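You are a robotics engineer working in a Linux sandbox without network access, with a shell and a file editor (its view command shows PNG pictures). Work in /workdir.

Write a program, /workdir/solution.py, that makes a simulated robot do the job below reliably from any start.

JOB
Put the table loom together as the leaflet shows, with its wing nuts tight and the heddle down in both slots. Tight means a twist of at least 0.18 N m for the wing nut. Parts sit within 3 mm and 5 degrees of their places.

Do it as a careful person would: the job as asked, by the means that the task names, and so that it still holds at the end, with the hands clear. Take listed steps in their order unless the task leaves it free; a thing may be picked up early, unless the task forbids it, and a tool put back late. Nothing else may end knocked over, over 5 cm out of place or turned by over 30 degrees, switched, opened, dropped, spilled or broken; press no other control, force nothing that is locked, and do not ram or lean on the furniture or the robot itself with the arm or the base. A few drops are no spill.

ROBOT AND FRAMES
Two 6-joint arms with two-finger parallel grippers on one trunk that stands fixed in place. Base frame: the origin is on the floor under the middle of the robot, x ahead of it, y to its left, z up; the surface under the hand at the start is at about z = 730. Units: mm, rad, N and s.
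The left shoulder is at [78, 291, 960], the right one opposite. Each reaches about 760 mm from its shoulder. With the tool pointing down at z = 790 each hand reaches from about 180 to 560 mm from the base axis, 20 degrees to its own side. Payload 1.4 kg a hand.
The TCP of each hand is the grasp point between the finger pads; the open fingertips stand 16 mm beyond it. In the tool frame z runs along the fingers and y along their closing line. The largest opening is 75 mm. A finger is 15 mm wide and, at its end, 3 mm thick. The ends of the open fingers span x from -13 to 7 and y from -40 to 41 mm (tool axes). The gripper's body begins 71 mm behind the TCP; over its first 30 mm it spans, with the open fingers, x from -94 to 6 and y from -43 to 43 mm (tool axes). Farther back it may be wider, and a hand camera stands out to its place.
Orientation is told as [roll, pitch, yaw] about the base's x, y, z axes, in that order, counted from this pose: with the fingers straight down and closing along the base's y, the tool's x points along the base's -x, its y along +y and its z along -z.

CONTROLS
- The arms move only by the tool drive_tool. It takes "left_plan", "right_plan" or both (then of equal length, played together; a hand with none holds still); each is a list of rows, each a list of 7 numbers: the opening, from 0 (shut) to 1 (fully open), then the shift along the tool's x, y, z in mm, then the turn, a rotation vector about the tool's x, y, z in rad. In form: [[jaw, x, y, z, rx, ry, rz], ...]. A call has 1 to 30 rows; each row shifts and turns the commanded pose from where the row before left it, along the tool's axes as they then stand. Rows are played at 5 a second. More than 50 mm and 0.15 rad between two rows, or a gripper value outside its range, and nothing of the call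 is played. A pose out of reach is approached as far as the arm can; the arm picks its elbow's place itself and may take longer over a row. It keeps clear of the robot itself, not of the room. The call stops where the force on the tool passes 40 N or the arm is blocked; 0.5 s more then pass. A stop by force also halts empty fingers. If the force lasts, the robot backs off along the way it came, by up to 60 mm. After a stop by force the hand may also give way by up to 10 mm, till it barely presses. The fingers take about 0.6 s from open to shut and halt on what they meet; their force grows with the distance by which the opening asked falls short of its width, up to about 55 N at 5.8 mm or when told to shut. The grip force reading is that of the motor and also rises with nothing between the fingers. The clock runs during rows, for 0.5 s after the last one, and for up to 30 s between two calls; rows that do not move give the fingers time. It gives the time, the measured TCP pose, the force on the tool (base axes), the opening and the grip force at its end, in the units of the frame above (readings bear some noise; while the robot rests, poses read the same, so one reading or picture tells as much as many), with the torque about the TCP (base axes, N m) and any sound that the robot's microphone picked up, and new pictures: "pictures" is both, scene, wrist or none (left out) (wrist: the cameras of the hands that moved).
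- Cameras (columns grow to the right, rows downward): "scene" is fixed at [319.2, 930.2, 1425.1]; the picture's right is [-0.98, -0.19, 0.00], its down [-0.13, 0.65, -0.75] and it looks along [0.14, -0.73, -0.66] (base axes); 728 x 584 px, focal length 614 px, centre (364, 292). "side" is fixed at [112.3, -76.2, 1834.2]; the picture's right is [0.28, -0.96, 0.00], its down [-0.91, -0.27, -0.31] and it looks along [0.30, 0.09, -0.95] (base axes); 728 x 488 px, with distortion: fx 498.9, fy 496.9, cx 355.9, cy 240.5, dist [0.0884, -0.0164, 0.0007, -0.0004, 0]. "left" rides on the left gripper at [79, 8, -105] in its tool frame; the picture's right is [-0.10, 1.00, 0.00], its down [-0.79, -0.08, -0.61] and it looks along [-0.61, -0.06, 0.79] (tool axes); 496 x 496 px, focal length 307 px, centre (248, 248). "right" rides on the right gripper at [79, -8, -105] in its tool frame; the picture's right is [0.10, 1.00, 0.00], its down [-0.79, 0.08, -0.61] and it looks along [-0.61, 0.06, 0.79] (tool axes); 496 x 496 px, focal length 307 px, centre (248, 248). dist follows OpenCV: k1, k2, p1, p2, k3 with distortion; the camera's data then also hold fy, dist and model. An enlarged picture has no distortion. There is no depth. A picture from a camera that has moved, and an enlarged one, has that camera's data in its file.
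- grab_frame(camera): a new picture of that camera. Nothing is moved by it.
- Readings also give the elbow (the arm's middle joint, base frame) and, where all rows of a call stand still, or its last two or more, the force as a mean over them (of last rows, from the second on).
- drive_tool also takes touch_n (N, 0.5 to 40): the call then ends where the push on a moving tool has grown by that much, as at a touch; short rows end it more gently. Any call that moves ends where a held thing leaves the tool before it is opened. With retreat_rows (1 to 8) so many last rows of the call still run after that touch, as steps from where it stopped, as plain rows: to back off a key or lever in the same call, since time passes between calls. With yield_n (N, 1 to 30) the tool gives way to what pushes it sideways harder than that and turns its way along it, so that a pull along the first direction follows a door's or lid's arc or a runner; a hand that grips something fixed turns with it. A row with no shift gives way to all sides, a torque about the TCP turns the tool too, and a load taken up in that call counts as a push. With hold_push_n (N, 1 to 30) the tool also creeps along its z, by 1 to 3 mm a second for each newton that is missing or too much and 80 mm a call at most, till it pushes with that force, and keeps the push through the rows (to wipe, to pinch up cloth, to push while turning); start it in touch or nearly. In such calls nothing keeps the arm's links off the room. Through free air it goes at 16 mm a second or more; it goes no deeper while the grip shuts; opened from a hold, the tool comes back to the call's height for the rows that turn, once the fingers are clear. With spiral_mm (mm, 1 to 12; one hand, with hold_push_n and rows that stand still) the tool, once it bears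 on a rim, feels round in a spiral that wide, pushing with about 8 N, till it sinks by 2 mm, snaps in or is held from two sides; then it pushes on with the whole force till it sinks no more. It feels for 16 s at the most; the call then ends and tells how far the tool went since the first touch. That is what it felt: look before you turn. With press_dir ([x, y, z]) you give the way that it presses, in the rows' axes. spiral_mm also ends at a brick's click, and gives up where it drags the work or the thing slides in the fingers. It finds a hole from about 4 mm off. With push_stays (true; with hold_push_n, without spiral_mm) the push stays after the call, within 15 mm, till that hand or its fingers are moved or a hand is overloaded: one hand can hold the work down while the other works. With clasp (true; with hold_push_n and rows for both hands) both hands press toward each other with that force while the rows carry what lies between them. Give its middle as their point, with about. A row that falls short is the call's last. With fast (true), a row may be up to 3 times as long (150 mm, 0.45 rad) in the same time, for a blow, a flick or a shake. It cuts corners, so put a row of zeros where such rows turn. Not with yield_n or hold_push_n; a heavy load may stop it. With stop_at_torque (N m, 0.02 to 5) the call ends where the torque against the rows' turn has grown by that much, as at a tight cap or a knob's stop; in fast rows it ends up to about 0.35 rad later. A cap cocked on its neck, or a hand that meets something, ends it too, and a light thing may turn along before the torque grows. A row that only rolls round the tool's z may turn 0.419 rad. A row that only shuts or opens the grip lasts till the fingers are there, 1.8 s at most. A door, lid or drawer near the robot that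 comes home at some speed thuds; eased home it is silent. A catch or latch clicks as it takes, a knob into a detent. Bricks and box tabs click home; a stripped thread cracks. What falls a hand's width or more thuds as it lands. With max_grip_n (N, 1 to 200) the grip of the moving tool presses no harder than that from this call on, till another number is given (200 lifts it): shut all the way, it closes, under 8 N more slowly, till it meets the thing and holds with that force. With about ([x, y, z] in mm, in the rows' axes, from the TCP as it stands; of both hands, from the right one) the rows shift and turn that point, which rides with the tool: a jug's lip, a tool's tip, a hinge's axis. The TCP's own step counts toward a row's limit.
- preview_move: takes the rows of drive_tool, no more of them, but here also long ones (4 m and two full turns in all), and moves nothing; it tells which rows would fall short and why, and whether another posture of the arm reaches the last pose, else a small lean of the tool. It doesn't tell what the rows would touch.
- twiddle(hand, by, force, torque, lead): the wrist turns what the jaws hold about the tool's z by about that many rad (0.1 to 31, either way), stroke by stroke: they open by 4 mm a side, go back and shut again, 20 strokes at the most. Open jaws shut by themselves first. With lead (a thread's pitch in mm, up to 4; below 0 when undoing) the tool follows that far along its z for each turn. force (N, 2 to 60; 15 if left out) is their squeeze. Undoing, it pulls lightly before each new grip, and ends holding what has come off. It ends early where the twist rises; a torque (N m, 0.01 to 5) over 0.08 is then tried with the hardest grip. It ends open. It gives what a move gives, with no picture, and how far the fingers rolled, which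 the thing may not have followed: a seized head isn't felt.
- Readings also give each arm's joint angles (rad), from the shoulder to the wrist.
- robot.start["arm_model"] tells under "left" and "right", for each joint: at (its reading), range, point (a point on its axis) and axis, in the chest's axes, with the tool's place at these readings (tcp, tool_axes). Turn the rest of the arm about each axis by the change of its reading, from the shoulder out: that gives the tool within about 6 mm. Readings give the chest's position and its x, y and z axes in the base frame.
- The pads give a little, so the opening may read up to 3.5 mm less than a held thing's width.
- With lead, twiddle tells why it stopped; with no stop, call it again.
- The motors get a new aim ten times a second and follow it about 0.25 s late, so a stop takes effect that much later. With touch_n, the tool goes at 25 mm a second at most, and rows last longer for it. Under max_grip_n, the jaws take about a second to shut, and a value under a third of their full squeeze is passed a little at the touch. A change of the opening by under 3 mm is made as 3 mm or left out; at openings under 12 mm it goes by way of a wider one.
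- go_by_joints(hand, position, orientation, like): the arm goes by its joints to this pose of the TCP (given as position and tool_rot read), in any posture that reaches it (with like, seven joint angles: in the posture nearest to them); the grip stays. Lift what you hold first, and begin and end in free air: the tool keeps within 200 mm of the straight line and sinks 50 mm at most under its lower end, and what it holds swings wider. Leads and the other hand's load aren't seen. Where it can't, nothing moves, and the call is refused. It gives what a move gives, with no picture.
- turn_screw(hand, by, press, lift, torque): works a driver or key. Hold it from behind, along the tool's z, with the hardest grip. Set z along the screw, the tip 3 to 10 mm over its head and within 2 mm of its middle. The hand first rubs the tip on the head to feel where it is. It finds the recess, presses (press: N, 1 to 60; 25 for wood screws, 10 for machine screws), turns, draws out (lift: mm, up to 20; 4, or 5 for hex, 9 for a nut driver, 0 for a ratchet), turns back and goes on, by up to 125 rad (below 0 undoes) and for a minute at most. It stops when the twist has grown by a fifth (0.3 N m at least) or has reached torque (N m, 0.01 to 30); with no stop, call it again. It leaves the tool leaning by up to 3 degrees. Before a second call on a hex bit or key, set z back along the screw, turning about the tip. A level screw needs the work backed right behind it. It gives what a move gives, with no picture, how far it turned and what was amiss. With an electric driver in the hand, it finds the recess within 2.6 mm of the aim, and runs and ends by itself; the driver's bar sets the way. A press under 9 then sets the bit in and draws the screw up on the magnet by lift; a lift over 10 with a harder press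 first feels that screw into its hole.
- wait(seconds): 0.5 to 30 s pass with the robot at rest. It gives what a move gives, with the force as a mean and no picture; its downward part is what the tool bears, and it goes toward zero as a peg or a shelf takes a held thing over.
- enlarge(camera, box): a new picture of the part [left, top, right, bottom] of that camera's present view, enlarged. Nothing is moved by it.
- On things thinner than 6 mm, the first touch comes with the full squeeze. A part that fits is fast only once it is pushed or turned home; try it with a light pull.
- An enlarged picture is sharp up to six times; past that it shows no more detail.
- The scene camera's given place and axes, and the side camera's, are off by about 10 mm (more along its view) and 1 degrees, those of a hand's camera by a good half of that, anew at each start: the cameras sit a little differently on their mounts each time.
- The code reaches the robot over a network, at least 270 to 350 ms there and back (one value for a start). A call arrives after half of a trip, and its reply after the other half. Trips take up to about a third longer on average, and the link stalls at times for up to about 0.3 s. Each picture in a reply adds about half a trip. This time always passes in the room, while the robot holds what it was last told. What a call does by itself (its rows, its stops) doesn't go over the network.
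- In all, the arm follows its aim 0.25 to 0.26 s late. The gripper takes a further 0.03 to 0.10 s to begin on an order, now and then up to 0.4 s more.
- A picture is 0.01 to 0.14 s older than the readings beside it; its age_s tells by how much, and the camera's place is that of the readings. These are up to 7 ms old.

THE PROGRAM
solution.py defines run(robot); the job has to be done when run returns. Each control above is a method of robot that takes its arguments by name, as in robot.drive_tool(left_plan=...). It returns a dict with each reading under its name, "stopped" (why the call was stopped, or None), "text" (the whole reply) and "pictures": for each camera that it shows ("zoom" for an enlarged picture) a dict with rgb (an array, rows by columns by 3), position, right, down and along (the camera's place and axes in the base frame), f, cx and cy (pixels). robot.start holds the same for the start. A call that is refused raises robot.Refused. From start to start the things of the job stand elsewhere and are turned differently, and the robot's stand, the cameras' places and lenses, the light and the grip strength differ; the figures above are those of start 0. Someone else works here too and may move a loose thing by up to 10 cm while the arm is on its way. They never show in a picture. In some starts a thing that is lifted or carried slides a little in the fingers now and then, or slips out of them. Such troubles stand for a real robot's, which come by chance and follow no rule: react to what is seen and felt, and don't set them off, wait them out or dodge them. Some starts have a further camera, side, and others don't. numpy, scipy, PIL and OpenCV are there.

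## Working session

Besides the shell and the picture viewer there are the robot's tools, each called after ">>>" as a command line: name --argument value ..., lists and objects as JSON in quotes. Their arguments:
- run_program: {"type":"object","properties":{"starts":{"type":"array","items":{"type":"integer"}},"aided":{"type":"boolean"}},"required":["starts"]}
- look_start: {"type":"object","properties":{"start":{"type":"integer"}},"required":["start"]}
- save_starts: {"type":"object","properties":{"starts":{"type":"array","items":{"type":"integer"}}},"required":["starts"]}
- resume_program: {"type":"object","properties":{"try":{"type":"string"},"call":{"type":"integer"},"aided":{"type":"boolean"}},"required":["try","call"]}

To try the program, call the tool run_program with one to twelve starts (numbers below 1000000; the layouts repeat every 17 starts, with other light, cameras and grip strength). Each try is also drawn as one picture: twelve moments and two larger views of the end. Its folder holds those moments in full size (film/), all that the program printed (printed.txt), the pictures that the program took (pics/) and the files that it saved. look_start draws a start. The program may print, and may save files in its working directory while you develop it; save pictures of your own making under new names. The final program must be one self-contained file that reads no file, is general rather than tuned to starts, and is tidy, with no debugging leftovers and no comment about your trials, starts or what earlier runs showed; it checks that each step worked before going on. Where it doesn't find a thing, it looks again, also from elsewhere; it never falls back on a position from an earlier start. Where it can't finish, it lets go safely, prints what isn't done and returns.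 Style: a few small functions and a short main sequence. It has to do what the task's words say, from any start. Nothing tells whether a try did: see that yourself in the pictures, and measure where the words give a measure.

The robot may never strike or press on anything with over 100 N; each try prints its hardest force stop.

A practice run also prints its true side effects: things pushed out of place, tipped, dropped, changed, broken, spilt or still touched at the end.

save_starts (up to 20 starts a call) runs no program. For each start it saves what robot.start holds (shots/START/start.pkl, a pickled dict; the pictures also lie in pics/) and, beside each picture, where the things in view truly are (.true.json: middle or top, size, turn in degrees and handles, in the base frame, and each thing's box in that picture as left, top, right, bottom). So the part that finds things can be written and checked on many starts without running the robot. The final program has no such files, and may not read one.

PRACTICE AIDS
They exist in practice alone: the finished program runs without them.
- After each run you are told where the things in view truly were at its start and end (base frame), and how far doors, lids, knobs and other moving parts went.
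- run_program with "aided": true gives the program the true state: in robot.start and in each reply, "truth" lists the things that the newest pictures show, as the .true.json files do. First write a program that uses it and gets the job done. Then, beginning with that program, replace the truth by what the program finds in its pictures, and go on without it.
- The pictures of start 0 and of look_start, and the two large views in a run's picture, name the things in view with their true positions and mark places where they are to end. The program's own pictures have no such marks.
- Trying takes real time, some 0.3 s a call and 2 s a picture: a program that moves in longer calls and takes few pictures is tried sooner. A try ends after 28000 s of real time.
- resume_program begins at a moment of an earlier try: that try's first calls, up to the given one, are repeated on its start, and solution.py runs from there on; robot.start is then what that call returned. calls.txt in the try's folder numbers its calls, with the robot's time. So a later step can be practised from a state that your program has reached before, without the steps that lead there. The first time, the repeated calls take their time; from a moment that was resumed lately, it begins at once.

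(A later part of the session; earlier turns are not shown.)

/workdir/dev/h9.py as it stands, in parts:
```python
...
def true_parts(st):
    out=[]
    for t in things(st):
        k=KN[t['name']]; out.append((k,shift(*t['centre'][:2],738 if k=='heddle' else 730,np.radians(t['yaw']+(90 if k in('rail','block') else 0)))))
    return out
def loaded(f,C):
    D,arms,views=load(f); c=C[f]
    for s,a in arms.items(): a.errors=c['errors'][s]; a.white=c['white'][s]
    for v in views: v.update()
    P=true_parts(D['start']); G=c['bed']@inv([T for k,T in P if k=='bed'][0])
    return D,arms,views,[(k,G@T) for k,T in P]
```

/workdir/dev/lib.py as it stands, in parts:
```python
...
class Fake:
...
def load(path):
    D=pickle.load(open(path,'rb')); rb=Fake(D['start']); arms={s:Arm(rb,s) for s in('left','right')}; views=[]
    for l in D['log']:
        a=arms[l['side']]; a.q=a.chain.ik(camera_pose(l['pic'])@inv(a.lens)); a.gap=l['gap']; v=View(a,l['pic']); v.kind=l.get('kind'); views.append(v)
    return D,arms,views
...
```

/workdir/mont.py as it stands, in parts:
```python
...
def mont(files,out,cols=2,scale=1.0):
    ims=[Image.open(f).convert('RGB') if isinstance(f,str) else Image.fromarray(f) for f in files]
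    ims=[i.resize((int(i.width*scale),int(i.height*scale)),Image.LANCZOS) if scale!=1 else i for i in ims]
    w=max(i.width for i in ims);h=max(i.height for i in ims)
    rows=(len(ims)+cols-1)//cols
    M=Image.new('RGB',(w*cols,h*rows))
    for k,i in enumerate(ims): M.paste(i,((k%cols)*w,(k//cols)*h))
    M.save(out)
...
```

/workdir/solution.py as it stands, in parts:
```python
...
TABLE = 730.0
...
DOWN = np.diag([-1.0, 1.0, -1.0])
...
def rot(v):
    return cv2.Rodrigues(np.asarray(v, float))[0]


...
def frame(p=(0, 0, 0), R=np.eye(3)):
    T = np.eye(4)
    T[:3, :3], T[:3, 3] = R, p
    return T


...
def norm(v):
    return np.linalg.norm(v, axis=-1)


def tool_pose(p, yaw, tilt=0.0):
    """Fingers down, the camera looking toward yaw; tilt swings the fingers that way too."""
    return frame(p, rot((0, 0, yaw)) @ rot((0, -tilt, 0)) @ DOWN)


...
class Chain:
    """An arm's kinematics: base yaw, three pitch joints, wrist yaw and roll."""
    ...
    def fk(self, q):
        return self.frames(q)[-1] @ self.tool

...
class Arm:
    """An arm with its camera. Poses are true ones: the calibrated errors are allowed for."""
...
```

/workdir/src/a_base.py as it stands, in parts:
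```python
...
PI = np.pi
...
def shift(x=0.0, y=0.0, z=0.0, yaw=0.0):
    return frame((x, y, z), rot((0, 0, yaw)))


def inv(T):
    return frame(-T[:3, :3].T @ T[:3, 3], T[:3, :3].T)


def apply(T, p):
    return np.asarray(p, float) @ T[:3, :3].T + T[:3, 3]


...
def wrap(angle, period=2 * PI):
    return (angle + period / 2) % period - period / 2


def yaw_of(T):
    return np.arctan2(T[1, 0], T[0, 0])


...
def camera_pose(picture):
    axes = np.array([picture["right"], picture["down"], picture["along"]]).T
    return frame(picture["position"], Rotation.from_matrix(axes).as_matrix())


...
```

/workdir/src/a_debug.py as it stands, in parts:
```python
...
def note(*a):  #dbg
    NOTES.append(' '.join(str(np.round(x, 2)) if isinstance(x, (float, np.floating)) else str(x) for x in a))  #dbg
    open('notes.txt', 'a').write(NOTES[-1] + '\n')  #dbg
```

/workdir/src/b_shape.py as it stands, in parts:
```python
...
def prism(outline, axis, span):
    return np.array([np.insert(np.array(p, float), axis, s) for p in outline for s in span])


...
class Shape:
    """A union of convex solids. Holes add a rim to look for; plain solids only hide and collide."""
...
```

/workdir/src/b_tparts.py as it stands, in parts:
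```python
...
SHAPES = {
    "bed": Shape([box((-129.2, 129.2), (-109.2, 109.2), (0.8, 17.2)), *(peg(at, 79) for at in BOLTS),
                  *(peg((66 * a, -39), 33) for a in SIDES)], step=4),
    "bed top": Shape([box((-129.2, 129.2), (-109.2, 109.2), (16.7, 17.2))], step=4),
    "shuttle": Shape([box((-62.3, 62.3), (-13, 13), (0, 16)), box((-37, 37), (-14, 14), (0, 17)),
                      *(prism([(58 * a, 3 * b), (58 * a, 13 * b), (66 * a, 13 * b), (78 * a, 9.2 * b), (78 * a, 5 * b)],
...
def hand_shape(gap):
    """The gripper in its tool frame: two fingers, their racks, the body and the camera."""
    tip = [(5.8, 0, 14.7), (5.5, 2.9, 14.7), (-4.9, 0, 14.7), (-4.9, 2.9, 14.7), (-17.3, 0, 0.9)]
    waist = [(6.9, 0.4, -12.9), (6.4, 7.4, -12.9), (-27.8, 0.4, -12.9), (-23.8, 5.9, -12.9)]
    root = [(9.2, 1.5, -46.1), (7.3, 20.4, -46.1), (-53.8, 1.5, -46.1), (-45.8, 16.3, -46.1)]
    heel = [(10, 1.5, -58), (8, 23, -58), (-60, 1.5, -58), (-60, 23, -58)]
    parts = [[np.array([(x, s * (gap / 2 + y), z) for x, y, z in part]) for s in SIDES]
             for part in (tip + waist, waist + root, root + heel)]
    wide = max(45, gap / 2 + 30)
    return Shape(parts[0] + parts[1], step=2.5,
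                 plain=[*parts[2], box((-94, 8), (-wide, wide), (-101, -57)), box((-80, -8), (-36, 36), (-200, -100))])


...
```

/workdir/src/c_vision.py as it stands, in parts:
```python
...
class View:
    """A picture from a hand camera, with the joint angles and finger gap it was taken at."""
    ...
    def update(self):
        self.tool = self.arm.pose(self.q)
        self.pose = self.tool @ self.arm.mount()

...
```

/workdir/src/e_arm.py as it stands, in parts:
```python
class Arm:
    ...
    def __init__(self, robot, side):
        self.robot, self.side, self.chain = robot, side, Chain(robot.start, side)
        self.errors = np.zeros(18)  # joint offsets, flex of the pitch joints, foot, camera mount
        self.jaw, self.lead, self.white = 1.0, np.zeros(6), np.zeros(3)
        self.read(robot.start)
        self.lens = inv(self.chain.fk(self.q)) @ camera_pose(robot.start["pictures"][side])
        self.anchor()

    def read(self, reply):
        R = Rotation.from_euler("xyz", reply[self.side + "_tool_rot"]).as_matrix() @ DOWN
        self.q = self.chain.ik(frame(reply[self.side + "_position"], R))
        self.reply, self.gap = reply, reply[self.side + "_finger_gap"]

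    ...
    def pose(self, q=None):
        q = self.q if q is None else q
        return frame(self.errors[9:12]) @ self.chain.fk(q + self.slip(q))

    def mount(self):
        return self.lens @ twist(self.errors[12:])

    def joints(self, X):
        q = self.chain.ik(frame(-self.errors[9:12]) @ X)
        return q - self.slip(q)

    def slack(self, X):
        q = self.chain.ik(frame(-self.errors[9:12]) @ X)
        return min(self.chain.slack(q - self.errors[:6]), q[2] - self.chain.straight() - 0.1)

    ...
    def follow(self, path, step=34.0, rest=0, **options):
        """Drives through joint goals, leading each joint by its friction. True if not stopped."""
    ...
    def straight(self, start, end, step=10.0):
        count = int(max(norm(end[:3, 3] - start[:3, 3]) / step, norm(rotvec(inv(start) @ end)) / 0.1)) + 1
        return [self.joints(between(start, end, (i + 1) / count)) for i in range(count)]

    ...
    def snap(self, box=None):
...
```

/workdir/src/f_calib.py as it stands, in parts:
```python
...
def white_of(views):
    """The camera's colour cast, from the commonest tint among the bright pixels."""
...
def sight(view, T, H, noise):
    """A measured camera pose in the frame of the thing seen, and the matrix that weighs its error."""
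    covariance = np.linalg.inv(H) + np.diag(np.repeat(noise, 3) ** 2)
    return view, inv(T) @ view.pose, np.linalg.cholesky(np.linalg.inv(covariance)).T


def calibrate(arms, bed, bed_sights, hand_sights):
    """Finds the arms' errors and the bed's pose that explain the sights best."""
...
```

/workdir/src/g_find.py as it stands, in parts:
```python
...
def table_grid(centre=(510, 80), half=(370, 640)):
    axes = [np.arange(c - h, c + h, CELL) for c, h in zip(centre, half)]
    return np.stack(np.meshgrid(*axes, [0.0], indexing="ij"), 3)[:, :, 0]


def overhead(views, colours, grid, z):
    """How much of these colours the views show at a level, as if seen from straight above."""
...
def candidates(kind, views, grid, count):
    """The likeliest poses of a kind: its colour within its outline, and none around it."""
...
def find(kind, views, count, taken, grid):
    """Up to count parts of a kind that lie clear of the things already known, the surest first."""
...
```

```bash
cd /workdir; cat dev/lib.py dev/t4.py dev/h9.py dev/h11.py dev/h4.py dev/layouts.py mont.py
```

```text
import sys,glob,pickle,time,inspect,os
sys.path.insert(0,'/workdir')
for _f in sorted(glob.glob('/workdir/src/[a-y]_*.py')): exec(open(_f).read())
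from mont import mont
from scipy.spatial import cKDTree
np.set_printoptions(precision=2,suppress=True,linewidth=200)
class Fake:
    def __init__(s,start): s.start=start
def things(st):
    t=st['truth']; return t['things'] if isinstance(t,dict) else t
def load(path):
    D=pickle.load(open(path,'rb')); rb=Fake(D['start']); arms={s:Arm(rb,s) for s in('left','right')}; views=[]
    for l in D['log']:
        a=arms[l['side']]; a.q=a.chain.ik(camera_pose(l['pic'])@inv(a.lens)); a.gap=l['gap']; v=View(a,l['pic']); v.kind=l.get('kind'); views.append(v)
    return D,arms,views
def draw(view,items,others=(),scale=1):
    img=cv2.resize(view.rgb,None,fx=scale,fy=scale,interpolation=cv2.INTER_CUBIC)
    for k,(shape,T) in enumerate(items):
        i,w=outline(view,shape,T,[*others,*hand_of(view,shape)])
        for u in (view.project(apply(T,shape.points[i]))+0.5)*scale-0.5:
            cv2.circle(img,tuple(np.rint(u*8).astype(int)),6,[(0,255,0),(255,0,255),(0,255,255)][k%3],-1,cv2.LINE_AA,3)
    return img
def refine(build,obs,free,rounds=4,fixed={},psig=1.5):
    P={k:v.default for k,v in inspect.signature(build).parameters.items()}; P.update(fixed)
    for rd in range(rounds):
        cache={}
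        def shapes(kw):
            key=str(kw)
            if key not in cache:
                S=build(**{**P,**kw}); Ds=[]
                for k in free:
                    S2=build(**{**P,**kw,k:P[k]+0.02})
                    d,j=cKDTree(np.c_[S2.points,np.abs(S2.along)*3]).query(np.c_[S.points,np.abs(S.along)*3])
                    D=S2.points[j]-S.points; D-=S.along*(D*S.along).sum(1)[:,None]; D[norm(D)>0.1]=0
                    Ds.append(D/0.02)
                cache[key]=S,np.array(Ds)
            return cache[key]
        n=len(free); HH=np.eye(n)/psig**2; gg=np.zeros(n); qs=[]
        for o in obs:
            S,Ds=shapes(o.get('kw',{})); T0=o['T']; piv=o.get('pivot',T0); oth=o.get('others',())
            T,q,_=fit(o['views'],S,o.get('Tf',T0),o['sigma'],piv,oth,reaches=o.get('first',(8,6,4,3,2,1.5)) if rd==0 else (3,2,1.5))
            o['Tf']=T; o['S']=S; o['q']=q; qs.append(q)
            H=np.zeros((6+n,6+n)); g=np.zeros(6+n); sg=np.array(o['sigma'],float)
            H[:6,:6]=np.diag(sg**-2); g[:6]=-H[:6,:6]@untwist(inv(piv)@T@inv(T0)@piv)
            for v in o['views']:
                i,w0=outline(v,S,T,[*oth,*hand_of(v,S)])
                if not len(i): continue
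                u,nn,J=linearise(v,S,T,i,piv); reach=3 if rd<rounds-2 else 1.5
                off,w=find_edges(v,u,nn,reach); w=w*w0/(1+(off/reach)**2)**2*o.get('w',1)
                Jp=np.stack([((v.project(apply(T,S.points[i]+0.01*D[i]))-u)*nn).sum(1)/0.01 for D in Ds],1)
                A=np.c_[J,Jp]; H+=(A.T*w)@A; g+=(A.T*w)@off
            K=np.linalg.solve(H[:6,:6],H[:6,6:]).T
            HH+=H[6:,6:]-K@H[:6,6:]; gg+=g[6:]-K@g[:6]
        d=np.linalg.solve(HH,gg)
        for k,x in zip(free,d): P[k]=round(float(P[k]+x),2)
    print('q',np.round(np.mean(qs),3),', '.join(f'{k}={P[k]}' for k in free))
    return P
import pickle
def truth(r):
    t=r['truth']; return t['things'] if isinstance(t,dict) else t
def view_pose(arm, target, distance, roll=0.0, lean=0.0):
    out = target - arm.chain.foot
    azimuth = np.arctan2(out[1], out[0])
    for more in np.arange(0, 1.0, 0.1):
        R = rot((0, 0, azimuth)) @ rot((0, -lean - more, 0)) @ rot((0, 0, roll)) @ DOWN
        X = frame(target - R @ (arm.lens[:3, 3] + distance * np.array([-0.34, 0, 0.94])), R)
        if arm.slack(X) > 0.08 and X[2,3]>TABLE+130:
            return X
def run(robot):
    arms=[Arm(robot,'left'),Arm(robot,'right')]; log=[]
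    def home(a):
        s=1 if a.side=='left' else -1
        a.follow([a.joints(tool_pose((200,s*430,1000),s*0.6))])
    for a in arms: home(a)
    bed=[t for t in truth(robot.start) if t['name']=='loom bed'][0]
    for a in arms:
        s=1 if a.side=='left' else -1; o=50
        for x,y,z,t in [(215,400,1000,0),(370,400,1020,.1),(430,370,1060,.45),(430,130,1060,.45),(360,130,1020,.1),(215,130,1000,0)]:
            X=tool_pose((x,s*y+o,z),0,t)
            if a.slack(X)<0.02: print('slack',a.side,x,y,a.slack(X))
            a.follow([a.joints(X)],rest=1)
            p=a.snap(); log.append(dict(side=a.side,q=a.q,pic=p,gap=a.gap,kind='survey'))
        for d,roll,lean in [(330,0,0),(290,1.3,0),(220,0.6,-0.2),(300,0,0.5),(360,-0.6,0.2),(290,-1.3,0)]:
            X=view_pose(a,np.array([*bed['centre'][:2],748.]),d,roll,lean)
            if X is None: print('none',a.side,d,roll); continue
            a.follow([a.joints(X)],rest=1)
            p=a.snap(); log.append(dict(side=a.side,q=a.q,pic=p,gap=a.gap,kind='calib'))
        p=a.snap([108,150,388,430]); log.append(dict(side=a.side,q=a.q,pic=p,gap=a.gap,kind='fingers'))
        home(a)
    st={k:v for k,v in robot.start.items()}
    pickle.dump(dict(start=st,log=log),open('log.pkl','wb'))
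exec(open('/workdir/dev/lib.py').read())
KN={'loom bed':'bed','rigid heddle':'heddle','warp beam':'beam','side rail':'rail','wing nut':'nut','frame riser':'riser','heddle block':'block','wound shuttle':'shuttle'}
def true_parts(st):
    out=[]
    for t in things(st):
        k=KN[t['name']]; out.append((k,shift(*t['centre'][:2],738 if k=='heddle' else 730,np.radians(t['yaw']+(90 if k in('rail','block') else 0)))))
    return out
def loaded(f,C):
    D,arms,views=load(f); c=C[f]
    for s,a in arms.items(): a.errors=c['errors'][s]; a.white=c['white'][s]
    for v in views: v.update()
    P=true_parts(D['start']); G=c['bed']@inv([T for k,T in P if k=='bed'][0])
    return D,arms,views,[(k,G@T) for k,T in P]
exec(open('/workdir/dev/h9.py').read())
os.chdir('/workdir/tmp')
C=pickle.load(open('/workdir/tmp/calib.pkl','rb'))
N=dict(beam=2,rail=2,shuttle=1,block=2,riser=4,nut=4,heddle=1)
for f in sorted(C)[int(sys.argv[1])::int(sys.argv[2])]:
    D,arms,views,P=loaded(f,C); views=[v for v in views if v.kind=='survey']; t0=time.time(); g=table_grid(); out=[]; taken=[(SHAPES['bed'],C[f]['bed'])]
    for k,n in N.items():
        NOTES.clear(); F=find(k,views,n,taken,g); taken+=[(SHAPES[k],X) for X in F]; o=[]
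        for X,nt in zip(F,[x for x in NOTES if x[0]=='f']):
            d,Y=min([(norm((X-Y)[:2,3]),Y) for kk,Y in P if kk==k],key=lambda r:r[0]); dy=0 if k=='riser' else abs(wrap(yaw_of(X)-yaw_of(Y),PI))*57
            o.append(nt.split()[-1][2:]+(f'@{X[0,3]:.0f},{X[1,3]:.0f}' if d>20 else f'!{d:.0f}mm/{dy:.0f}' if d>7 or dy>10 else ''))
        out.append(k[:3]+' '+' '.join(o)+(' MISSING' if len(F)<n else '')+''.join(' |'+x.split()[-1][2:] for x in NOTES if x[0]=='s'))
    print(f[27:-8],'; '.join(out),round(time.time()-t0))
exec(open('/workdir/dev/lib.py').read())
C=pickle.load(open('/workdir/tmp/calib.pkl','rb')); SS={}
for f in sorted(C):
    D,arms,views=load(f); c=C[f]; bed=c['bed']; bs=[];hs=[]
    b=[t for t in things(D['start']) if t['name']=='loom bed'][0]; B0=shift(*b['centre'][:2],730,np.radians(b['yaw']))
    for s,a in arms.items(): a.errors=c['errors'][s]; a.white=c['white'][s]
    qs=[]
    for v in views:
        v.update()
        if v.kind=='fingers':
            T,q,H=fit([v],hand_shape(75),v.tool,[3,3,5,.007,.007,.007],v.pose); hs.append(sight(v,T,H,(0.3,0.003))); continue
        sp=[10,10,10,.03,.03,.03]
        T,q1,_=fit([v],SHAPES['bed top'],bed,sp,v.pose,reaches=(12,8,6,4,3),colour='pale')
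        T,q,H=fit([v],SHAPES['bed'],T,sp,v.pose,reaches=(3,3,2,2,1.5,1.2,1,1)); qs.append(q)
        if q>0.5: bs.append(sight(v,T,H,(0.7,0.002)))
    for v in views: v.rgb=v.gx=v.gy=v.level=v.shares=None
    bed=calibrate(list(arms.values()),bed,bs,hs); c['bed']=bed; c['errors']={s:a.errors for s,a in arms.items()}
    E=np.array([untwist(inv(bed@C_)@v.arm.pose(v.q)@v.arm.mount()) for v,C_,W in bs])*[1,1,1,57,57,57]
    print(f[22:-8],len(bs),(bed-B0)[:2,3],round(57*wrap(yaw_of(bed)-yaw_of(B0)),1),np.median(np.abs(E),0),*[a.errors[:6]*57 for a in arms.values()])
    SS[f]=(arms,bed,B0,bs,hs)
pickle.dump(SS,open('/workdir/tmp/sights.pkl','wb')); pickle.dump(C,open('/workdir/tmp/calib.pkl','wb'))
import json,glob,pickle,numpy as np,sys
ab={'loom bed':'BED','rigid heddle':'HED','warp beam':'Be','side rail':'Ra','wing nut':'N','frame riser':'r','heddle block':'bl','wound shuttle':'Sh'}
def things(s):
    th={}
    for f in glob.glob(f'/workdir/shots/{s}/pics/*.true.json'):
        for t in json.load(open(f))['things']:
            p=t['centre']; th[(t['name'],round(p[0]),round(p[1]))]=t
    return th
if __name__=='__main__':
  for s in (map(int,sys.argv[1:]) if sys.argv[1:] else range(17)):
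    print(s,' '.join(f"{ab.get(k[0],k[0])}({k[1]},{k[2]}{','+str(round(t['yaw'])) if ab.get(k[0]) in('BED','HED','Be','Ra','Sh') else ''})" for k,t in sorted(things(s).items())))
import sys
from PIL import Image
def mont(files,out,cols=2,scale=1.0):
    ims=[Image.open(f).convert('RGB') if isinstance(f,str) else Image.fromarray(f) for f in files]
    ims=[i.resize((int(i.width*scale),int(i.height*scale)),Image.LANCZOS) if scale!=1 else i for i in ims]
    w=max(i.width for i in ims);h=max(i.height for i in ims)
    rows=(len(ims)+cols-1)//cols
    M=Image.new('RGB',(w*cols,h*rows))
    for k,i in enumerate(ims): M.paste(i,((k%cols)*w,(k//cols)*h))
    M.save(out)
if __name__=='__main__':
    mont(sys.argv[4:],sys.argv[1],int(sys.argv[2]),float(sys.argv[3]))
```

View /workdir/start0/pics/000_scene.png

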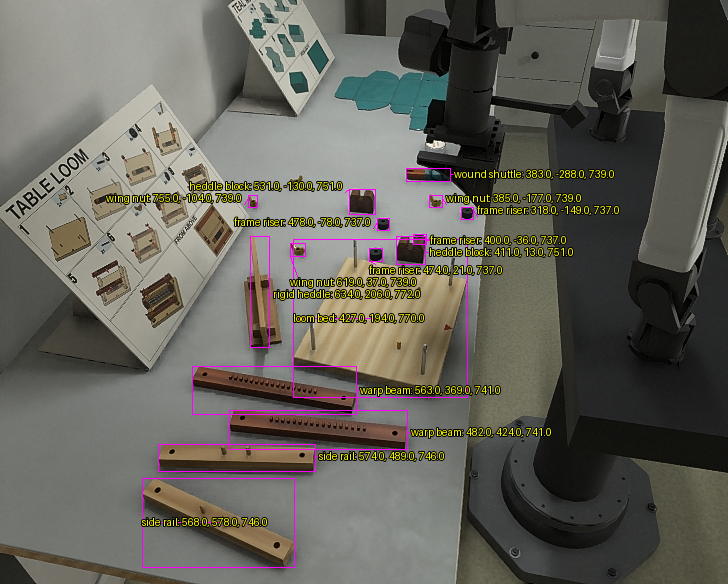

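```bash
cd /workdir; python dev/layouts.py; ls runs/010_start0 runs/010_start0/pics | head -50; ls tmp | head -80
```

```text
0 r(318,-149) r(400,-36) r(474,21) r(478,-78) bl(411,13) bl(531,-130) BED(427,194,-96) HED(634,206,-67) Ra(568,578,-103) Ra(574,489,-81) Be(482,424,4) Be(563,369,-1) N(385,-177) N(619,37) N(755,-104) Sh(383,-288,-173)
1 r(298,-141) r(306,-360) r(359,-117) r(411,-158) bl(313,-254) bl(572,-3) BED(339,69,-16) HED(557,154,-79) Ra(332,377,84) Ra(366,479,66) Be(347,267,1) Be(385,316,3) N(378,-410) N(502,-311) N(516,-131) Sh(560,-278,-91)
2 r(383,-45) r(402,-237) r(438,3) r(482,-211) bl(308,-22) bl(390,-130) BED(322,173,-5) HED(533,147,-101) Ra(307,497,-87) Ra(413,589,-63) Be(348,445,0) Be(358,378,-178) N(204,-159) N(220,-15) N(266,-277) Sh(551,-76,-75)
3 r(282,-224) r(303,-335) r(449,-236) r(517,-111) bl(265,-105) bl(648,155) BED(388,97,-99) HED(584,77,-84) Ra(379,411,-109) Ra(419,514,78) Be(443,281,179) Be(562,325,0) N(316,-103) N(354,-251) N(552,-318) Sh(611,-165,1)
4 r(263,290) r(279,-237) r(483,-50) r(547,-78) bl(285,121) bl(630,-129) BED(432,161,-89) HED(609,185,-92) Ra(460,499,-92) Ra(564,562,-79) Be(403,445,1) Be(533,382,-5) N(388,-96) N(412,-139) N(482,-185) Sh(547,-214,79)
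5 r(306,-256) r(319,56) r(353,-341) r(368,-198) bl(446,-193) bl(523,-296) BED(467,0,-89) HED(637,22,-82) Ra(401,440,96) Ra(462,366,-98) Be(519,291,-2) Be(562,194,6) N(413,-282) N(685,-340) N(691,-231) Sh(619,-227,-92)
6 r(327,-237) r(376,-371) r(642,-385) r(644,-197) bl(366,-303) bl(377,-184) BED(476,27,-89) HED(672,26,-110) Ra(442,403,-115) Ra(458,298,91) Be(417,210,-3) Be(646,341,-85) N(315,-126) N(610,-282) N(652,-124) Sh(494,-203,171)
7 r(233,-81) r(241,-342) r(345,-237) r(456,-203) bl(379,-125) bl(519,-189) BED(386,69,-92) HED(543,63,-89) Ra(379,262,-95) Ra(399,327,81) Be(385,478,-169) Be(562,331,-82) N(281,-209) N(596,-183) N(612,-72) Sh(490,-324,-130)
8 r(246,-337) r(291,-373) r(338,-194) r(614,-227) bl(400,-393) bl(697,-129) BED(346,69,-83) HED(539,127,-76) Ra(468,488,-69) Ra(477,388,-79) Be(321,260,-3) Be(360,320,-2) N(263,-145) N(518,-92) N(562,-168) Sh(397,-113,-6)
9 r(387,-123) r(422,-313) r(463,-203) r(723,-122) bl(372,-177) bl(536,-133) BED(453,116,108) HED(673,199,-74) Ra(474,520,-78) Ra(476,440,-86) Be(479,332,0) Be(553,391,0) N(478,-346) N(478,-102) N(503,-194) Sh(638,-32,91)
10 r(266,68) r(313,-268) r(454,-280) r(509,-255) bl(306,-105) bl(662,-15) BED(420,125,-90) HED(583,121,-91) Ra(378,486,-92) Ra(405,431,-89) Be(384,382,3) Be(409,310,-169) N(258,163) N(385,-190) N(669,208) Sh(577,-149,-76)
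11 r(345,-224) r(363,-425) r(445,-287) r(476,-215) bl(451,-357) bl(604,-97) BED(453,-14,87) HED(659,39,-94) Ra(408,297,-82) Ra(640,315,-92) Be(472,219,-4) Be(475,155,-2) N(301,-305) N(386,-274) N(394,-226) Sh(642,-253,-164)
12 r(428,-265) r(457,-151) r(502,-228) r(624,21) bl(354,-66) bl(567,-135) BED(471,119,-94) HED(648,208,-88) Ra(511,482,-108) Ra(524,565,-97) Be(465,380,-3) Be(474,326,-2) N(386,-133) N(403,-61) N(553,-48) Sh(647,-200,74)
13 r(373,74) r(452,-360) r(492,-408) r(794,-228) bl(489,-256) bl(504,-141) BED(522,100,-93) HED(689,73,-91) Ra(518,391,-87) Ra(613,474,-98) Be(531,337,-2) Be(558,273,-4) N(371,-29) N(418,-293) N(442,-91) Sh(644,-217,-77)
14 r(324,-314) r(420,-362) r(459,-159) r(561,-145) bl(394,-441) bl(449,-248) BED(470,25,-90) HED(653,46,-83) Ra(484,385,-92) Ra(500,328,-93) Be(502,453,179) Be(553,246,-6) N(321,43) N(365,-248) N(717,-155) Sh(591,-227,-163)
15 r(273,-96) r(347,-183) r(411,-207) r(438,-367) bl(222,-25) bl(275,-285) BED(370,89,-90) HED(536,145,-80) Ra(313,493,-91) Ra(352,393,-88) Be(337,330,-7) Be(361,267,0) N(302,-401) N(366,-125) N(417,-144) Sh(542,-187,-55)
16 r(205,-284) r(263,-406) r(400,-135) r(537,-98) bl(218,-167) bl(611,87) BED(345,61,1) HED(534,73,-96) Ra(300,329,94) Ra(523,414,-76) Be(353,228,-2) Be(370,277,1) N(360,-316) N(382,-365) N(429,-218) Sh(538,-321,-60)
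runs/010_start0:
calls.txt
film
film.png
log.pkl
pics
printed.txt
solution.py

runs/010_start0/pics:
000_left.json
000_left.png
000_right.json
000_right.png
000_scene.json
000_scene.png
000_side.json
000_side.png
005_left.json
005_left.png
008_left.json
008_left.png
010_left.json
010_left.png
013_left.json
013_left.png
015_left.json
015_left.png
018_left.json
018_left.png
020_left.json
020_left.png
023_left.json
023_left.png
025_left.json
025_left.png
028_left.json
028_left.png
030_left.json
030_left.png
031_zoom.json
031_zoom.png
035_right.json
035_right.png
038_right.json
038_right.png
040_right.json
040_right.png
043_right.json
043_right.png
X_p.pkl
X_r.pkl
X_t.pkl
X_tw.pkl
X_twc.pkl
X_w.pkl
X_wc.pkl
a.png
b.png
c.png
calib.pkl
campose.pkl
labels.pkl
notes.txt
o1.txt
o2.txt
sights.pkl
x.py
```

```bash
cd /workdir; cat > dev/k1.py <<'EOF'
exec(open('/workdir/dev/h9.py').read())
C=pickle.load(open('/workdir/tmp/calib.pkl','rb'))
ims=[]
for f in sorted(C):
    D,arms,views=load(f); sv=[v for v in views if v.kind=='survey']
    for a in arms.values(): a.white=white_of([v for v in sv if v.arm is a])
    t0=time.time()
    c=candidates('bed top',sv,table_grid(),2)
    B=[T for k,T in true_parts(D['start']) if k=='bed'][0]
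    s=' '.join(f'{(T-B)[:2,3].round()} {57*wrap(yaw_of(T)-yaw_of(B),PI):.0f} {q:.2f};' for T,q in c)
    D,arms,views,P=loaded(f,C); bed=C[f]['bed']
    g=apply(bed,table_grid((0,0),(140,120)))
    g[...,2]=0
    o=np.dstack([overhead(views[:-1],c_,g,z) for c_,z in (('red',748),('brass',756),('pale',748))])
    ims.append(np.uint8(np.clip(o,0,1)*255))
    print(f[27:-8],s,round(time.time()-t0,1))
mont(ims,'/workdir/tmp/a.png',6,2)
EOF
python dev/k1.py
```

```text
 [-2.  4.] 6 0.74; [-124.   -2.] 10 0.32; 4.3
 [1. 8.] 1 0.70; [ -32. -109.] -1 0.39; 4.0
 [-10.  -2.] -0 0.87; [112.  -8.] -5 0.36; 4.3
 [-18.   4.] 0 0.86; [-16. 146.] 3 0.34; 5.8
 [-32.  12.] -2 0.64; [88. -8.] -9 0.36; 6.4
 [5. 2.] 9 0.65; [125.  20.] -73 0.32; 7.7
 [-10. -24.] 1 0.76; [132. -21.] -1 0.38; 6.1
 [28. -8.] -0 0.63; [ 40. 114.] -0 0.33; 6.3
 [-14.  -2.] 6 0.67; [-202.  572.] 1 0.46; 6.6
 [-26.  20.] -1 0.67; [96. 20.] -1 0.35; 6.3
 [  6. -16.] -3 0.69; [ 69. 526.] 82 0.37; 6.3
 [-0. -1.] 1 0.79; [-50. 132.] 3 0.32; 6.3
```

View /workdir/tmp/a.png

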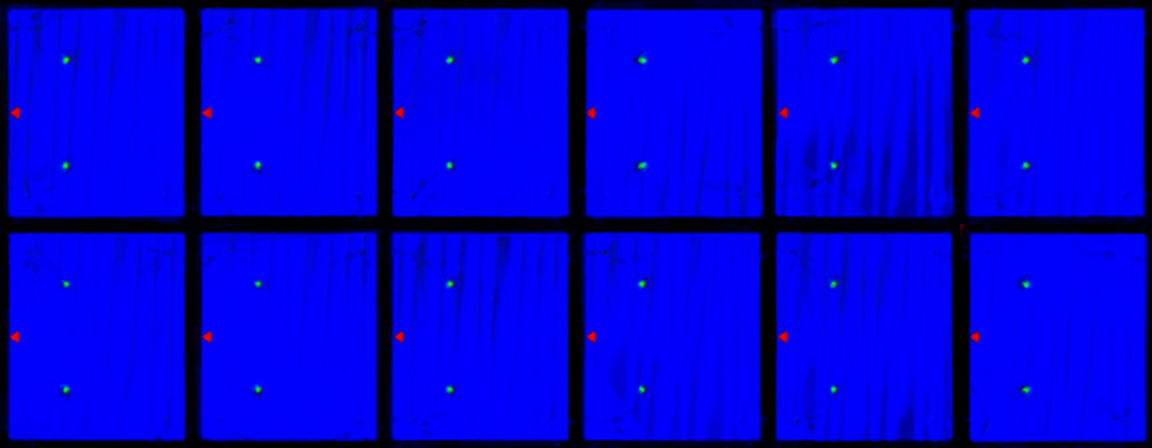

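```bash
cd /workdir; cat >> src/f_calib.py <<'EOF'
def bed_sights(views, bed):
    spread, sights = [15] * 3 + [0.06] * 3, []
    for view in views:
        view.update()
        T = fit([view], SHAPES["bed top"], bed, spread, view.pose, (), (30, 24, 18, 12, 8, 6, 4, 3), "pale")[0]
        T, quality, H = fit([view], SHAPES["bed"], T, spread, view.pose, (), (3, 3, 2, 2, 1.5, 1.2, 1, 1))
        if quality > 0.5:
            sights.append(sight(view, T, H, (0.7, 0.002)))
    return sights


def hand_sight(view):
    hand, spread = hand_shape(round(view.gap)), [3, 3, 5, 0.007, 0.007, 0.007]
    T = fit([view], hand, view.tool, spread, view.pose, (), (20, 16, 12, 8, 5, 3), "black")[0]
    T, quality, H = fit([view], hand, T, spread, view.pose)
    return quality, sight(view, T, H, (0.3, 0.003))


def facing(views, bed):
    """The bed's pose, turned so that its red mark and its brass pins are where they belong."""
    def marks(T):
        spots = [("red", (0, -100), 18), ("brass", (66, -39), 26), ("brass", (-66, -39), 26)]
        return sum(overhead(views, colour, apply(T, table_grid(at, (10, 10))), z).sum() for colour, at, z in spots)
    return max(bed, bed @ shift(yaw=PI), key=marks)


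EOF
cat > dev/k2.py <<'EOF'
exec(open('/workdir/dev/h9.py').read())
C=pickle.load(open('/workdir/tmp/calib.pkl','rb'))
for f in sorted(C)[int(sys.argv[1])::2]:
    D,arms,views=load(f); sv=[v for v in views if v.kind=='survey']
    for a in arms.values(): a.white=white_of([v for v in sv if v.arm is a])
    t0=time.time()
    bed=candidates('bed top',sv,table_grid(),1)[0][0]
    B=[T for k,T in true_parts(D['start']) if k=='bed'][0]
    bed=fit(sv,SHAPES['bed top'],bed,(20,20,1,.004,.004,.2),reaches=(30,24,20),colour='pale')[0]
    s=f'{(bed-B)[:2,3].round()} {57*wrap(yaw_of(bed)-yaw_of(B),PI):.0f} '
    hs=[]
    for a in arms.values():
        r=sorted([hand_sight(v) for v in sv if v.arm is a],key=lambda r:-r[0]); hs+=[r[0][1],r[1][1]]; s+=f'{r[0][0]:.2f} {r[-1][0]:.2f} '
    vs=[v for v in views if v.kind!='fingers']
    for k in range(2):
        bs=bed_sights(vs,bed); bed=calibrate(list(arms.values()),bed,bs,hs)
        for v in vs: v.update()
        bed=facing(vs,bed)
        s+=f'| {[sum(b[0].arm is a for b in bs) for a in arms.values()]} {(bed-B)[:2,3].round()} {57*wrap(yaw_of(bed)-yaw_of(B)):.1f} '
    print(f[22:-8],s,(bed-C[f]['bed'])[:2,3].round(1),round(time.time()-t0,1))
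EOF
export OMP_NUM_THREADS=1 OPENBLAS_NUM_THREADS=1; python dev/k2.py 0 > tmp/o1.txt & python dev/k2.py 1 > tmp/o2.txt; wait; cat tmp/o1.txt tmp/o2.txt
```

```text
t0 [2. 4.] 2 0.78 0.70 0.80 0.73 | [11, 5] [3. 5.] 0.7 | [11, 7] [1. 3.] -0.2  [-1.6  0.5] 12.7
t10 [-12.  -4.] -0 0.81 0.77 0.82 0.75 | [9, 8] [6. 0.] -0.1 | [11, 8] [ 6. -0.] -0.2  [0.5 0.2] 11.3
t13 [-31.  10.] -0 0.79 0.75 0.77 0.74 | [6, 4] [4. 0.] -0.2 | [7, 5] [ 4. -1.] -0.4  [1.1 1.4] 23.9
t16 [ -3. -23.] -0 0.79 0.73 0.80 0.75 | [9, 6] [0. 6.] 0.3 | [9, 6] [-0.  6.] 0.3  [0.3 0.1] 17.1
t5 [-9.  9.] 2 0.78 0.70 0.77 0.71 | [5, 8] [3. 1.] -0.0 | [7, 8] [3. 1.] 0.1  [1.  0.3] 11.5
t8 [ 14. -16.] -2 0.78 0.72 0.80 0.73 | [11, 7] [-9.  1.] 0.4 | [11, 7] [-9.  1.] 0.4  [1.2 0.6] 11.4
t1 [-3.  4.] 0 0.79 0.71 0.80 0.73 | [7, 6] [10.  1.] 0.7 | [9, 7] [8. 1.] 0.5  [0.3 1.5] 18.1
t11 [-20.   6.] -0 0.76 0.68 0.79 0.73 | [8, 8] [ 2. -4.] -0.9 | [8, 8] [ 3. -4.] -0.9  [-0.3  0.2] 13.9
t14 [ 2. 15.] 5 0.78 0.74 0.76 0.71 | [7, 8] [-7.  2.] -0.6 | [7, 8] [-7.  2.] -0.6  [ 1.2 -0. ] 15.8
t2 [12. -8.] -0 0.76 0.72 0.79 0.75 | [7, 5] [-1. -1.] 0.2 | [9, 6] [-2. -1.] 0.2  [-0.6  0.1] 10.9
t6 [-19.  16.] 1 0.79 0.72 0.76 0.73 | [8, 8] [ 3. -2.] -1.0 | [9, 8] [ 2. -2.] -0.9  [-0.3  0.3] 12.0
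t9 [0. 4.] 2 0.77 0.71 0.79 0.73 | [10, 7] [-5.  2.] 0.0 | [10, 7] [-5.  2.] 0.0  [-0.2  0.9] 10.0
```

```bash
cd /workdir; cat > dev/k3.py <<'EOF'
exec(open('/workdir/dev/lib.py').read())
ims=[]
cam=prism([(97.4,-94.6),(64.2,-120.2),(112.7,-114.3),(79.5,-140)],1,(-30,30))
for s,side in [(0,'right'),(3,'left'),(5,'right'),(7,'left')]:
    st=pickle.load(open(f'/workdir/shots/{s}/start.pkl','rb')); p=st['pictures']['scene']; a=Arm(Fake(st),side)
    C=camera_pose(p); X=a.pose()
    def pr(P):
        c=apply(inv(C)@X,P); return c[:,:2]/c[:,2:]*p['f']+(p['cx'],p['cy'])
    k=4; img=cv2.resize(np.uint8(255*(p['rgb']/255.)**0.6),None,fx=k,fy=k,interpolation=cv2.INTER_CUBIC)
    for P in (Shape([cam]).skin,hand_shape(75).skin):
        for u in pr(P)*k: cv2.circle(img,tuple(u.astype(int)),1,(0,255,0),-1)
    c=(pr(np.array([[0,0,-100.]]))[0]*k).astype(int); x0=max(0,c[0]-330); y0=max(0,c[1]-260)
    ims.append(img[y0:y0+520,x0:x0+660])
mont(ims,'/workdir/tmp/a.png',2,1)
EOF
python dev/k3.py
```

```text
(no output)
```

View /workdir/tmp/a.png

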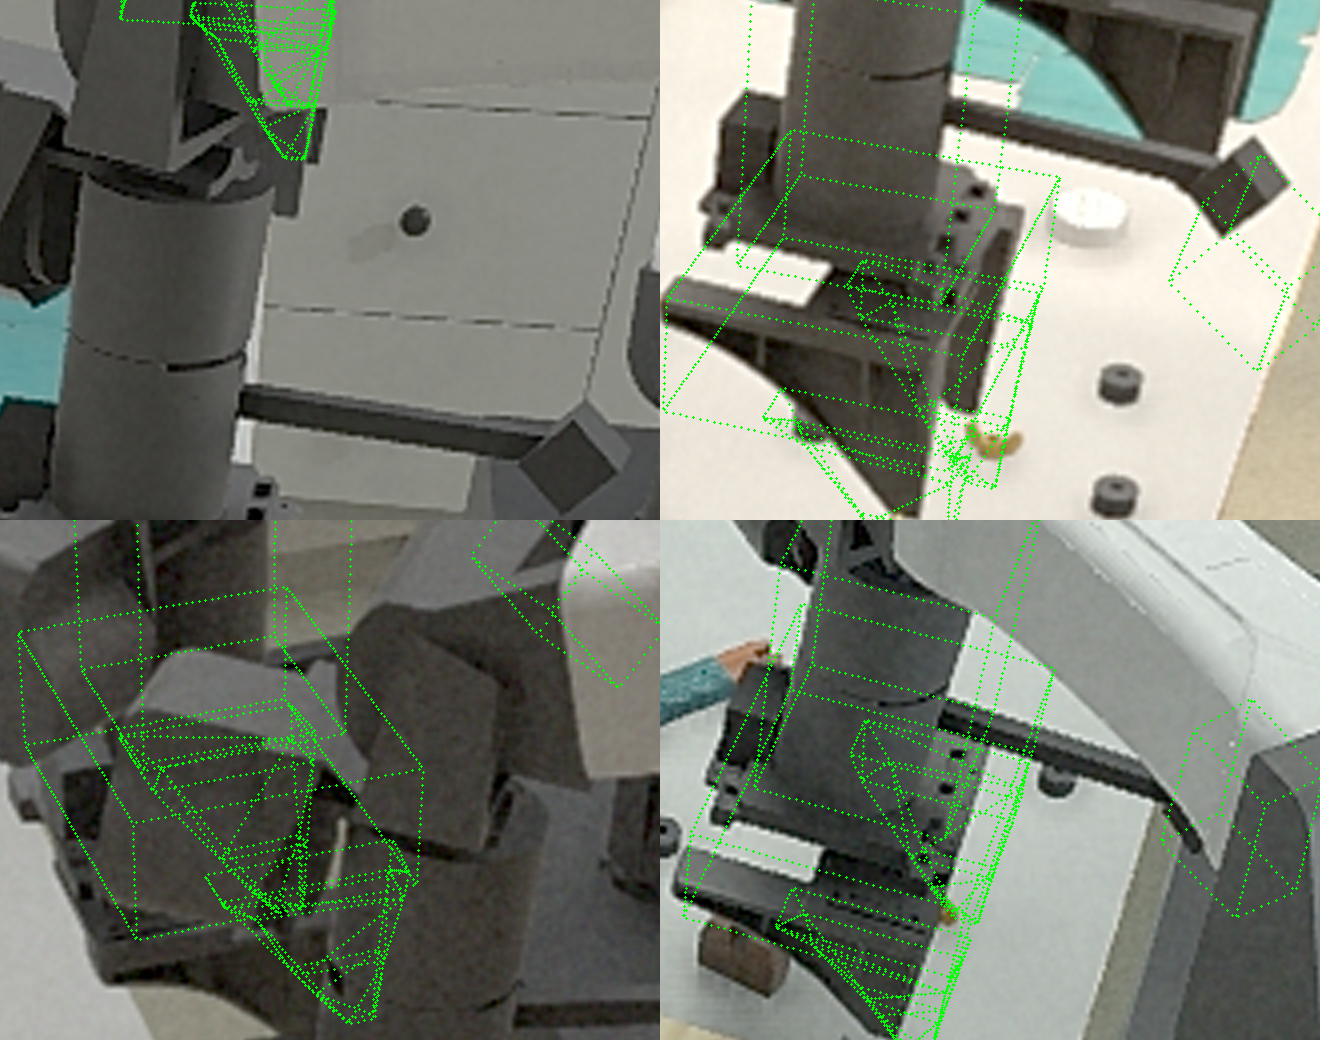

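```bash
cd /workdir; python - <<'EOF'
import re
p='src/b_tparts.py'; s=open(p).read()
s=s.replace('''    return Shape(parts[0] + parts[1], step=2.5,
                 plain=[*parts[2], box((-94, 8), (-wide, wide), (-101, -57)), box((-80, -8), (-36, 36), (-200, -100))])
''','''    body = [box((-94, 8), (-wide, wide), (-101, -57)), box((-80, -8), (-36, 36), (-200, -100))]
    camera = [prism([(91, -101), (72, -116), (105, -119), (86, -134)], 1, (-22, 22)), box((-9, 85), (-14, 14), (-134, -118))]
    return Shape(parts[0] + parts[1], plain=parts[2] + body + camera, step=2.5)
''')
open(p,'w').write(s)
EOF
cat > src/h_bench.py <<'EOF'
# ---------------------------------------------------------------- the bench

COUNTS = {"beam": 2, "rail": 2, "shuttle": 1, "block": 2, "riser": 4, "nut": 4, "heddle": 1}
SURVEY = [(215, 400, 1000, 0), (370, 400, 1020, 0.1), (430, 370, 1060, 0.45),
          (430, 130, 1060, 0.45), (360, 130, 1010, 0.1), (215, 130, 1000, 0)]
BED_VIEWS = [(330, 0, 0), (290, 1.3, 0), (300, 0, 0.5), (360, -0.6, 0.2), (290, -1.3, 0)]
CRUISE = TABLE + 118


def raised(T, z):
    return shift(z=z) @ T


def flat(T, z=TABLE):
    return shift(*T[:2, 3], z, yaw_of(T))


def reachable(arm, X):
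    """X, drawn toward the arm's foot as far as is needed to reach it."""
    inward = (arm.chain.foot - X[:3, 3])[:2]
    for step in range(0, 200, 4):
        Y = shift(*(inward * step / norm(inward))) @ X
        if arm.joints(Y)[2] > arm.chain.straight() + 0.2:
            break
    return Y


def view_pose(arm, target, distance, roll=0.0, lean=0.0):
    """A tool pose from which the camera has the target in the clear part of its picture."""
    out = target - arm.chain.foot
    for more in np.arange(0, 1.0, 0.1):
        R = rot((0, 0, np.arctan2(out[1], out[0]))) @ rot((0, -lean - more, 0)) @ rot((0, 0, roll)) @ DOWN
        X = frame(target - R @ (arm.lens[:3, 3] + distance * np.array([-0.34, 0, 0.94])), R)
        if arm.slack(X) > 0.08:
            return X


def look(arm, T=None, half=None):
    """A view from where the arm is; with T, an enlarged one that reaches half mm around T."""
    if T is None:
        return View(arm, arm.snap())
    x, y, z = apply(inv(arm.pose() @ arm.mount()), T[:3, 3])
    size = np.clip(arm.optics["f"] * half / z, 42, 248)
    u = np.clip(np.array([x, y]) / z * arm.optics["f"] + 248, size, 496 - size)
    return View(arm, arm.snap(np.r_[u - size, u + size]))


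class Part:
    """A thing on the table: its kind, its pose, and its seat on the bed once it is there."""

    def __init__(self, kind, pose):
        self.kind, self.shape, self.pose, self.seat = kind, SHAPES[kind], pose, None


class Bench:
    """The arms and all that is known about the things in front of them."""

    def __init__(self, robot):
        self.arms = [Arm(robot, "left"), Arm(robot, "right")]
        self.busy, self.parts, self.bed = None, [], Part("bed", np.eye(4))

    def things(self, *but):
        return [(p.shape, p.pose) for p in (self.bed, *self.parts) if p not in but]

    def set_bed(self, T):
        self.bed.pose = flat(T)
        for part in self.parts:
            if part.seat is not None:
                part.pose = self.bed.pose @ part.seat

    def park(self, arm):
        side = np.sign(arm.chain.foot[1])
        self.travel(arm, tool_pose((200, 430 * side, 1000), 0.6 * side))
        self.busy = None

    def travel(self, arm, X, load=None, **options):
        """Goes to X over everything on the table; load holds the points of what is carried, in the tool frame."""
        if self.busy not in (None, arm):
            self.park(self.busy)
        self.busy = arm
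        points = np.vstack([*hand_shape(75).solids, *([] if load is None else [load])])

        def high(T):
            return reachable(arm, raised(T, max(0, CRUISE - apply(T, points)[:, 2].min())))

        start = arm.pose(arm.goal)
        a, b = arm.joints(high(start)), arm.joints(high(X))
        across = [arm.joints(high(arm.pose(q))) for q in np.linspace(a, b, int(np.abs(b - a).max() / 0.085) + 2)]
        path = arm.straight(start, high(start), 25) + across[1:] + arm.straight(high(X), X, 25)
        return arm.follow(path, rest=1, **options)

    def survey(self, arm):
        views = []
        for x, y, z, tilt in SURVEY:
            self.travel(arm, tool_pose((x, y * np.sign(arm.chain.foot[1]) + 50, z), 0, tilt))
            views.append(look(arm))
        return views

    def circle_bed(self, arm):
        views = []
        for way in BED_VIEWS:
            X = view_pose(arm, self.bed.pose[:3, 3] + (0, 0, 18), *way)
            if X is not None:
                self.travel(arm, X)
                views.append(look(arm))
        return views

    def explore(self):
        """Looks the table over, calibrates the arms on the bed and lists the parts."""
        views, hands = [], []
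        for arm in self.arms:
            self.park(arm)
        for arm in self.arms:
            seen = self.survey(arm)
            arm.white = white_of(seen)
            hands += [s for _, s in sorted(map(hand_sight, seen), key=lambda r: -r[0])[:2]]
            views += seen
        bed = candidates("bed top", views, table_grid(), 1)[0][0]
        self.set_bed(fit(views, SHAPES["bed top"], bed, (20, 20, 1, 0.004, 0.004, 0.2), None, (), (30, 24, 20), "pale")[0])
        close = [view for arm in self.arms[::-1] for view in self.circle_bed(arm)]
        for _ in range(2):
            sights = bed_sights(views + close, self.bed.pose)
            bed = calibrate(self.arms, self.bed.pose, sights, hands)
            for view in views + close:
                view.update()
            self.set_bed(facing(views + close, bed))
        note("bed", self.bed.pose[:2, 3], 57.3 * yaw_of(self.bed.pose), len(sights))  #dbg
        for kind, count in COUNTS.items():
            self.parts += [Part(kind, T) for T in find(kind, views, count, self.things(), table_grid())]


EOF
python - <<'EOF'
p='/workdir/src/e_arm.py'; s=open(p).read()
s=s.replace('''        self.lens = inv(self.chain.fk(self.q)) @ camera_pose(robot.start["pictures"][side])
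''','''        self.optics = robot.start["pictures"][side]
        self.lens = inv(self.chain.fk(self.q)) @ camera_pose(self.optics)
''')
open(p,'w').write(s)
EOF
cat > build.sh <<'EOF'
#!/bin/bash
# build.sh main_file : sources + a main
cd /workdir; cat src/[a-y]_*.py "$@" > solution.py
EOF
chmod +x build.sh
cat > dev/save.py <<'EOF'
def save(bench,name='bench.pkl'):
    rs=[a.robot for a in bench.arms]
    for a in bench.arms: a.robot=None
    def flatten(o): return {k:v for k,v in o.__dict__.items() if k not in('shape','chain','robot','reply')}
    d=dict(arms=[flatten(a) for a in bench.arms],chains=[a.chain.__dict__ for a in bench.arms],parts=[flatten(p) for p in bench.parts],bed=flatten(bench.bed),busy=None if bench.busy is None else bench.arms.index(bench.busy))
    pickle.dump(d,open(name,'wb'))
    for a,r in zip(bench.arms,rs): a.robot=r
def restore(robot,path):
    d=pickle.load(open(path,'rb')); b=Bench.__new__(Bench); b.arms=[]
    for fa,fc in zip(d['arms'],d['chains']):
        a=Arm.__new__(Arm); a.__dict__.update(fa); a.chain=Chain.__new__(Chain); a.chain.__dict__.update(fc); a.robot=robot; b.arms.append(a)
    def part(f):
        p=Part(f['kind'],f['pose']); p.__dict__.update(f); return p
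    b.parts=[part(f) for f in d['parts']]; b.bed=part(d['bed']); b.busy=None if d['busy'] is None else b.arms[d['busy']]
    return b
EOF
cat > dev/m1.py <<'EOF'
def run(robot):
    bench=Bench(robot); bench.explore(); bench.park(bench.busy); save(bench)
    print(len(bench.parts),NOTES[0])
EOF
./build.sh dev/save.py dev/m1.py
```

```text
(no output)
```

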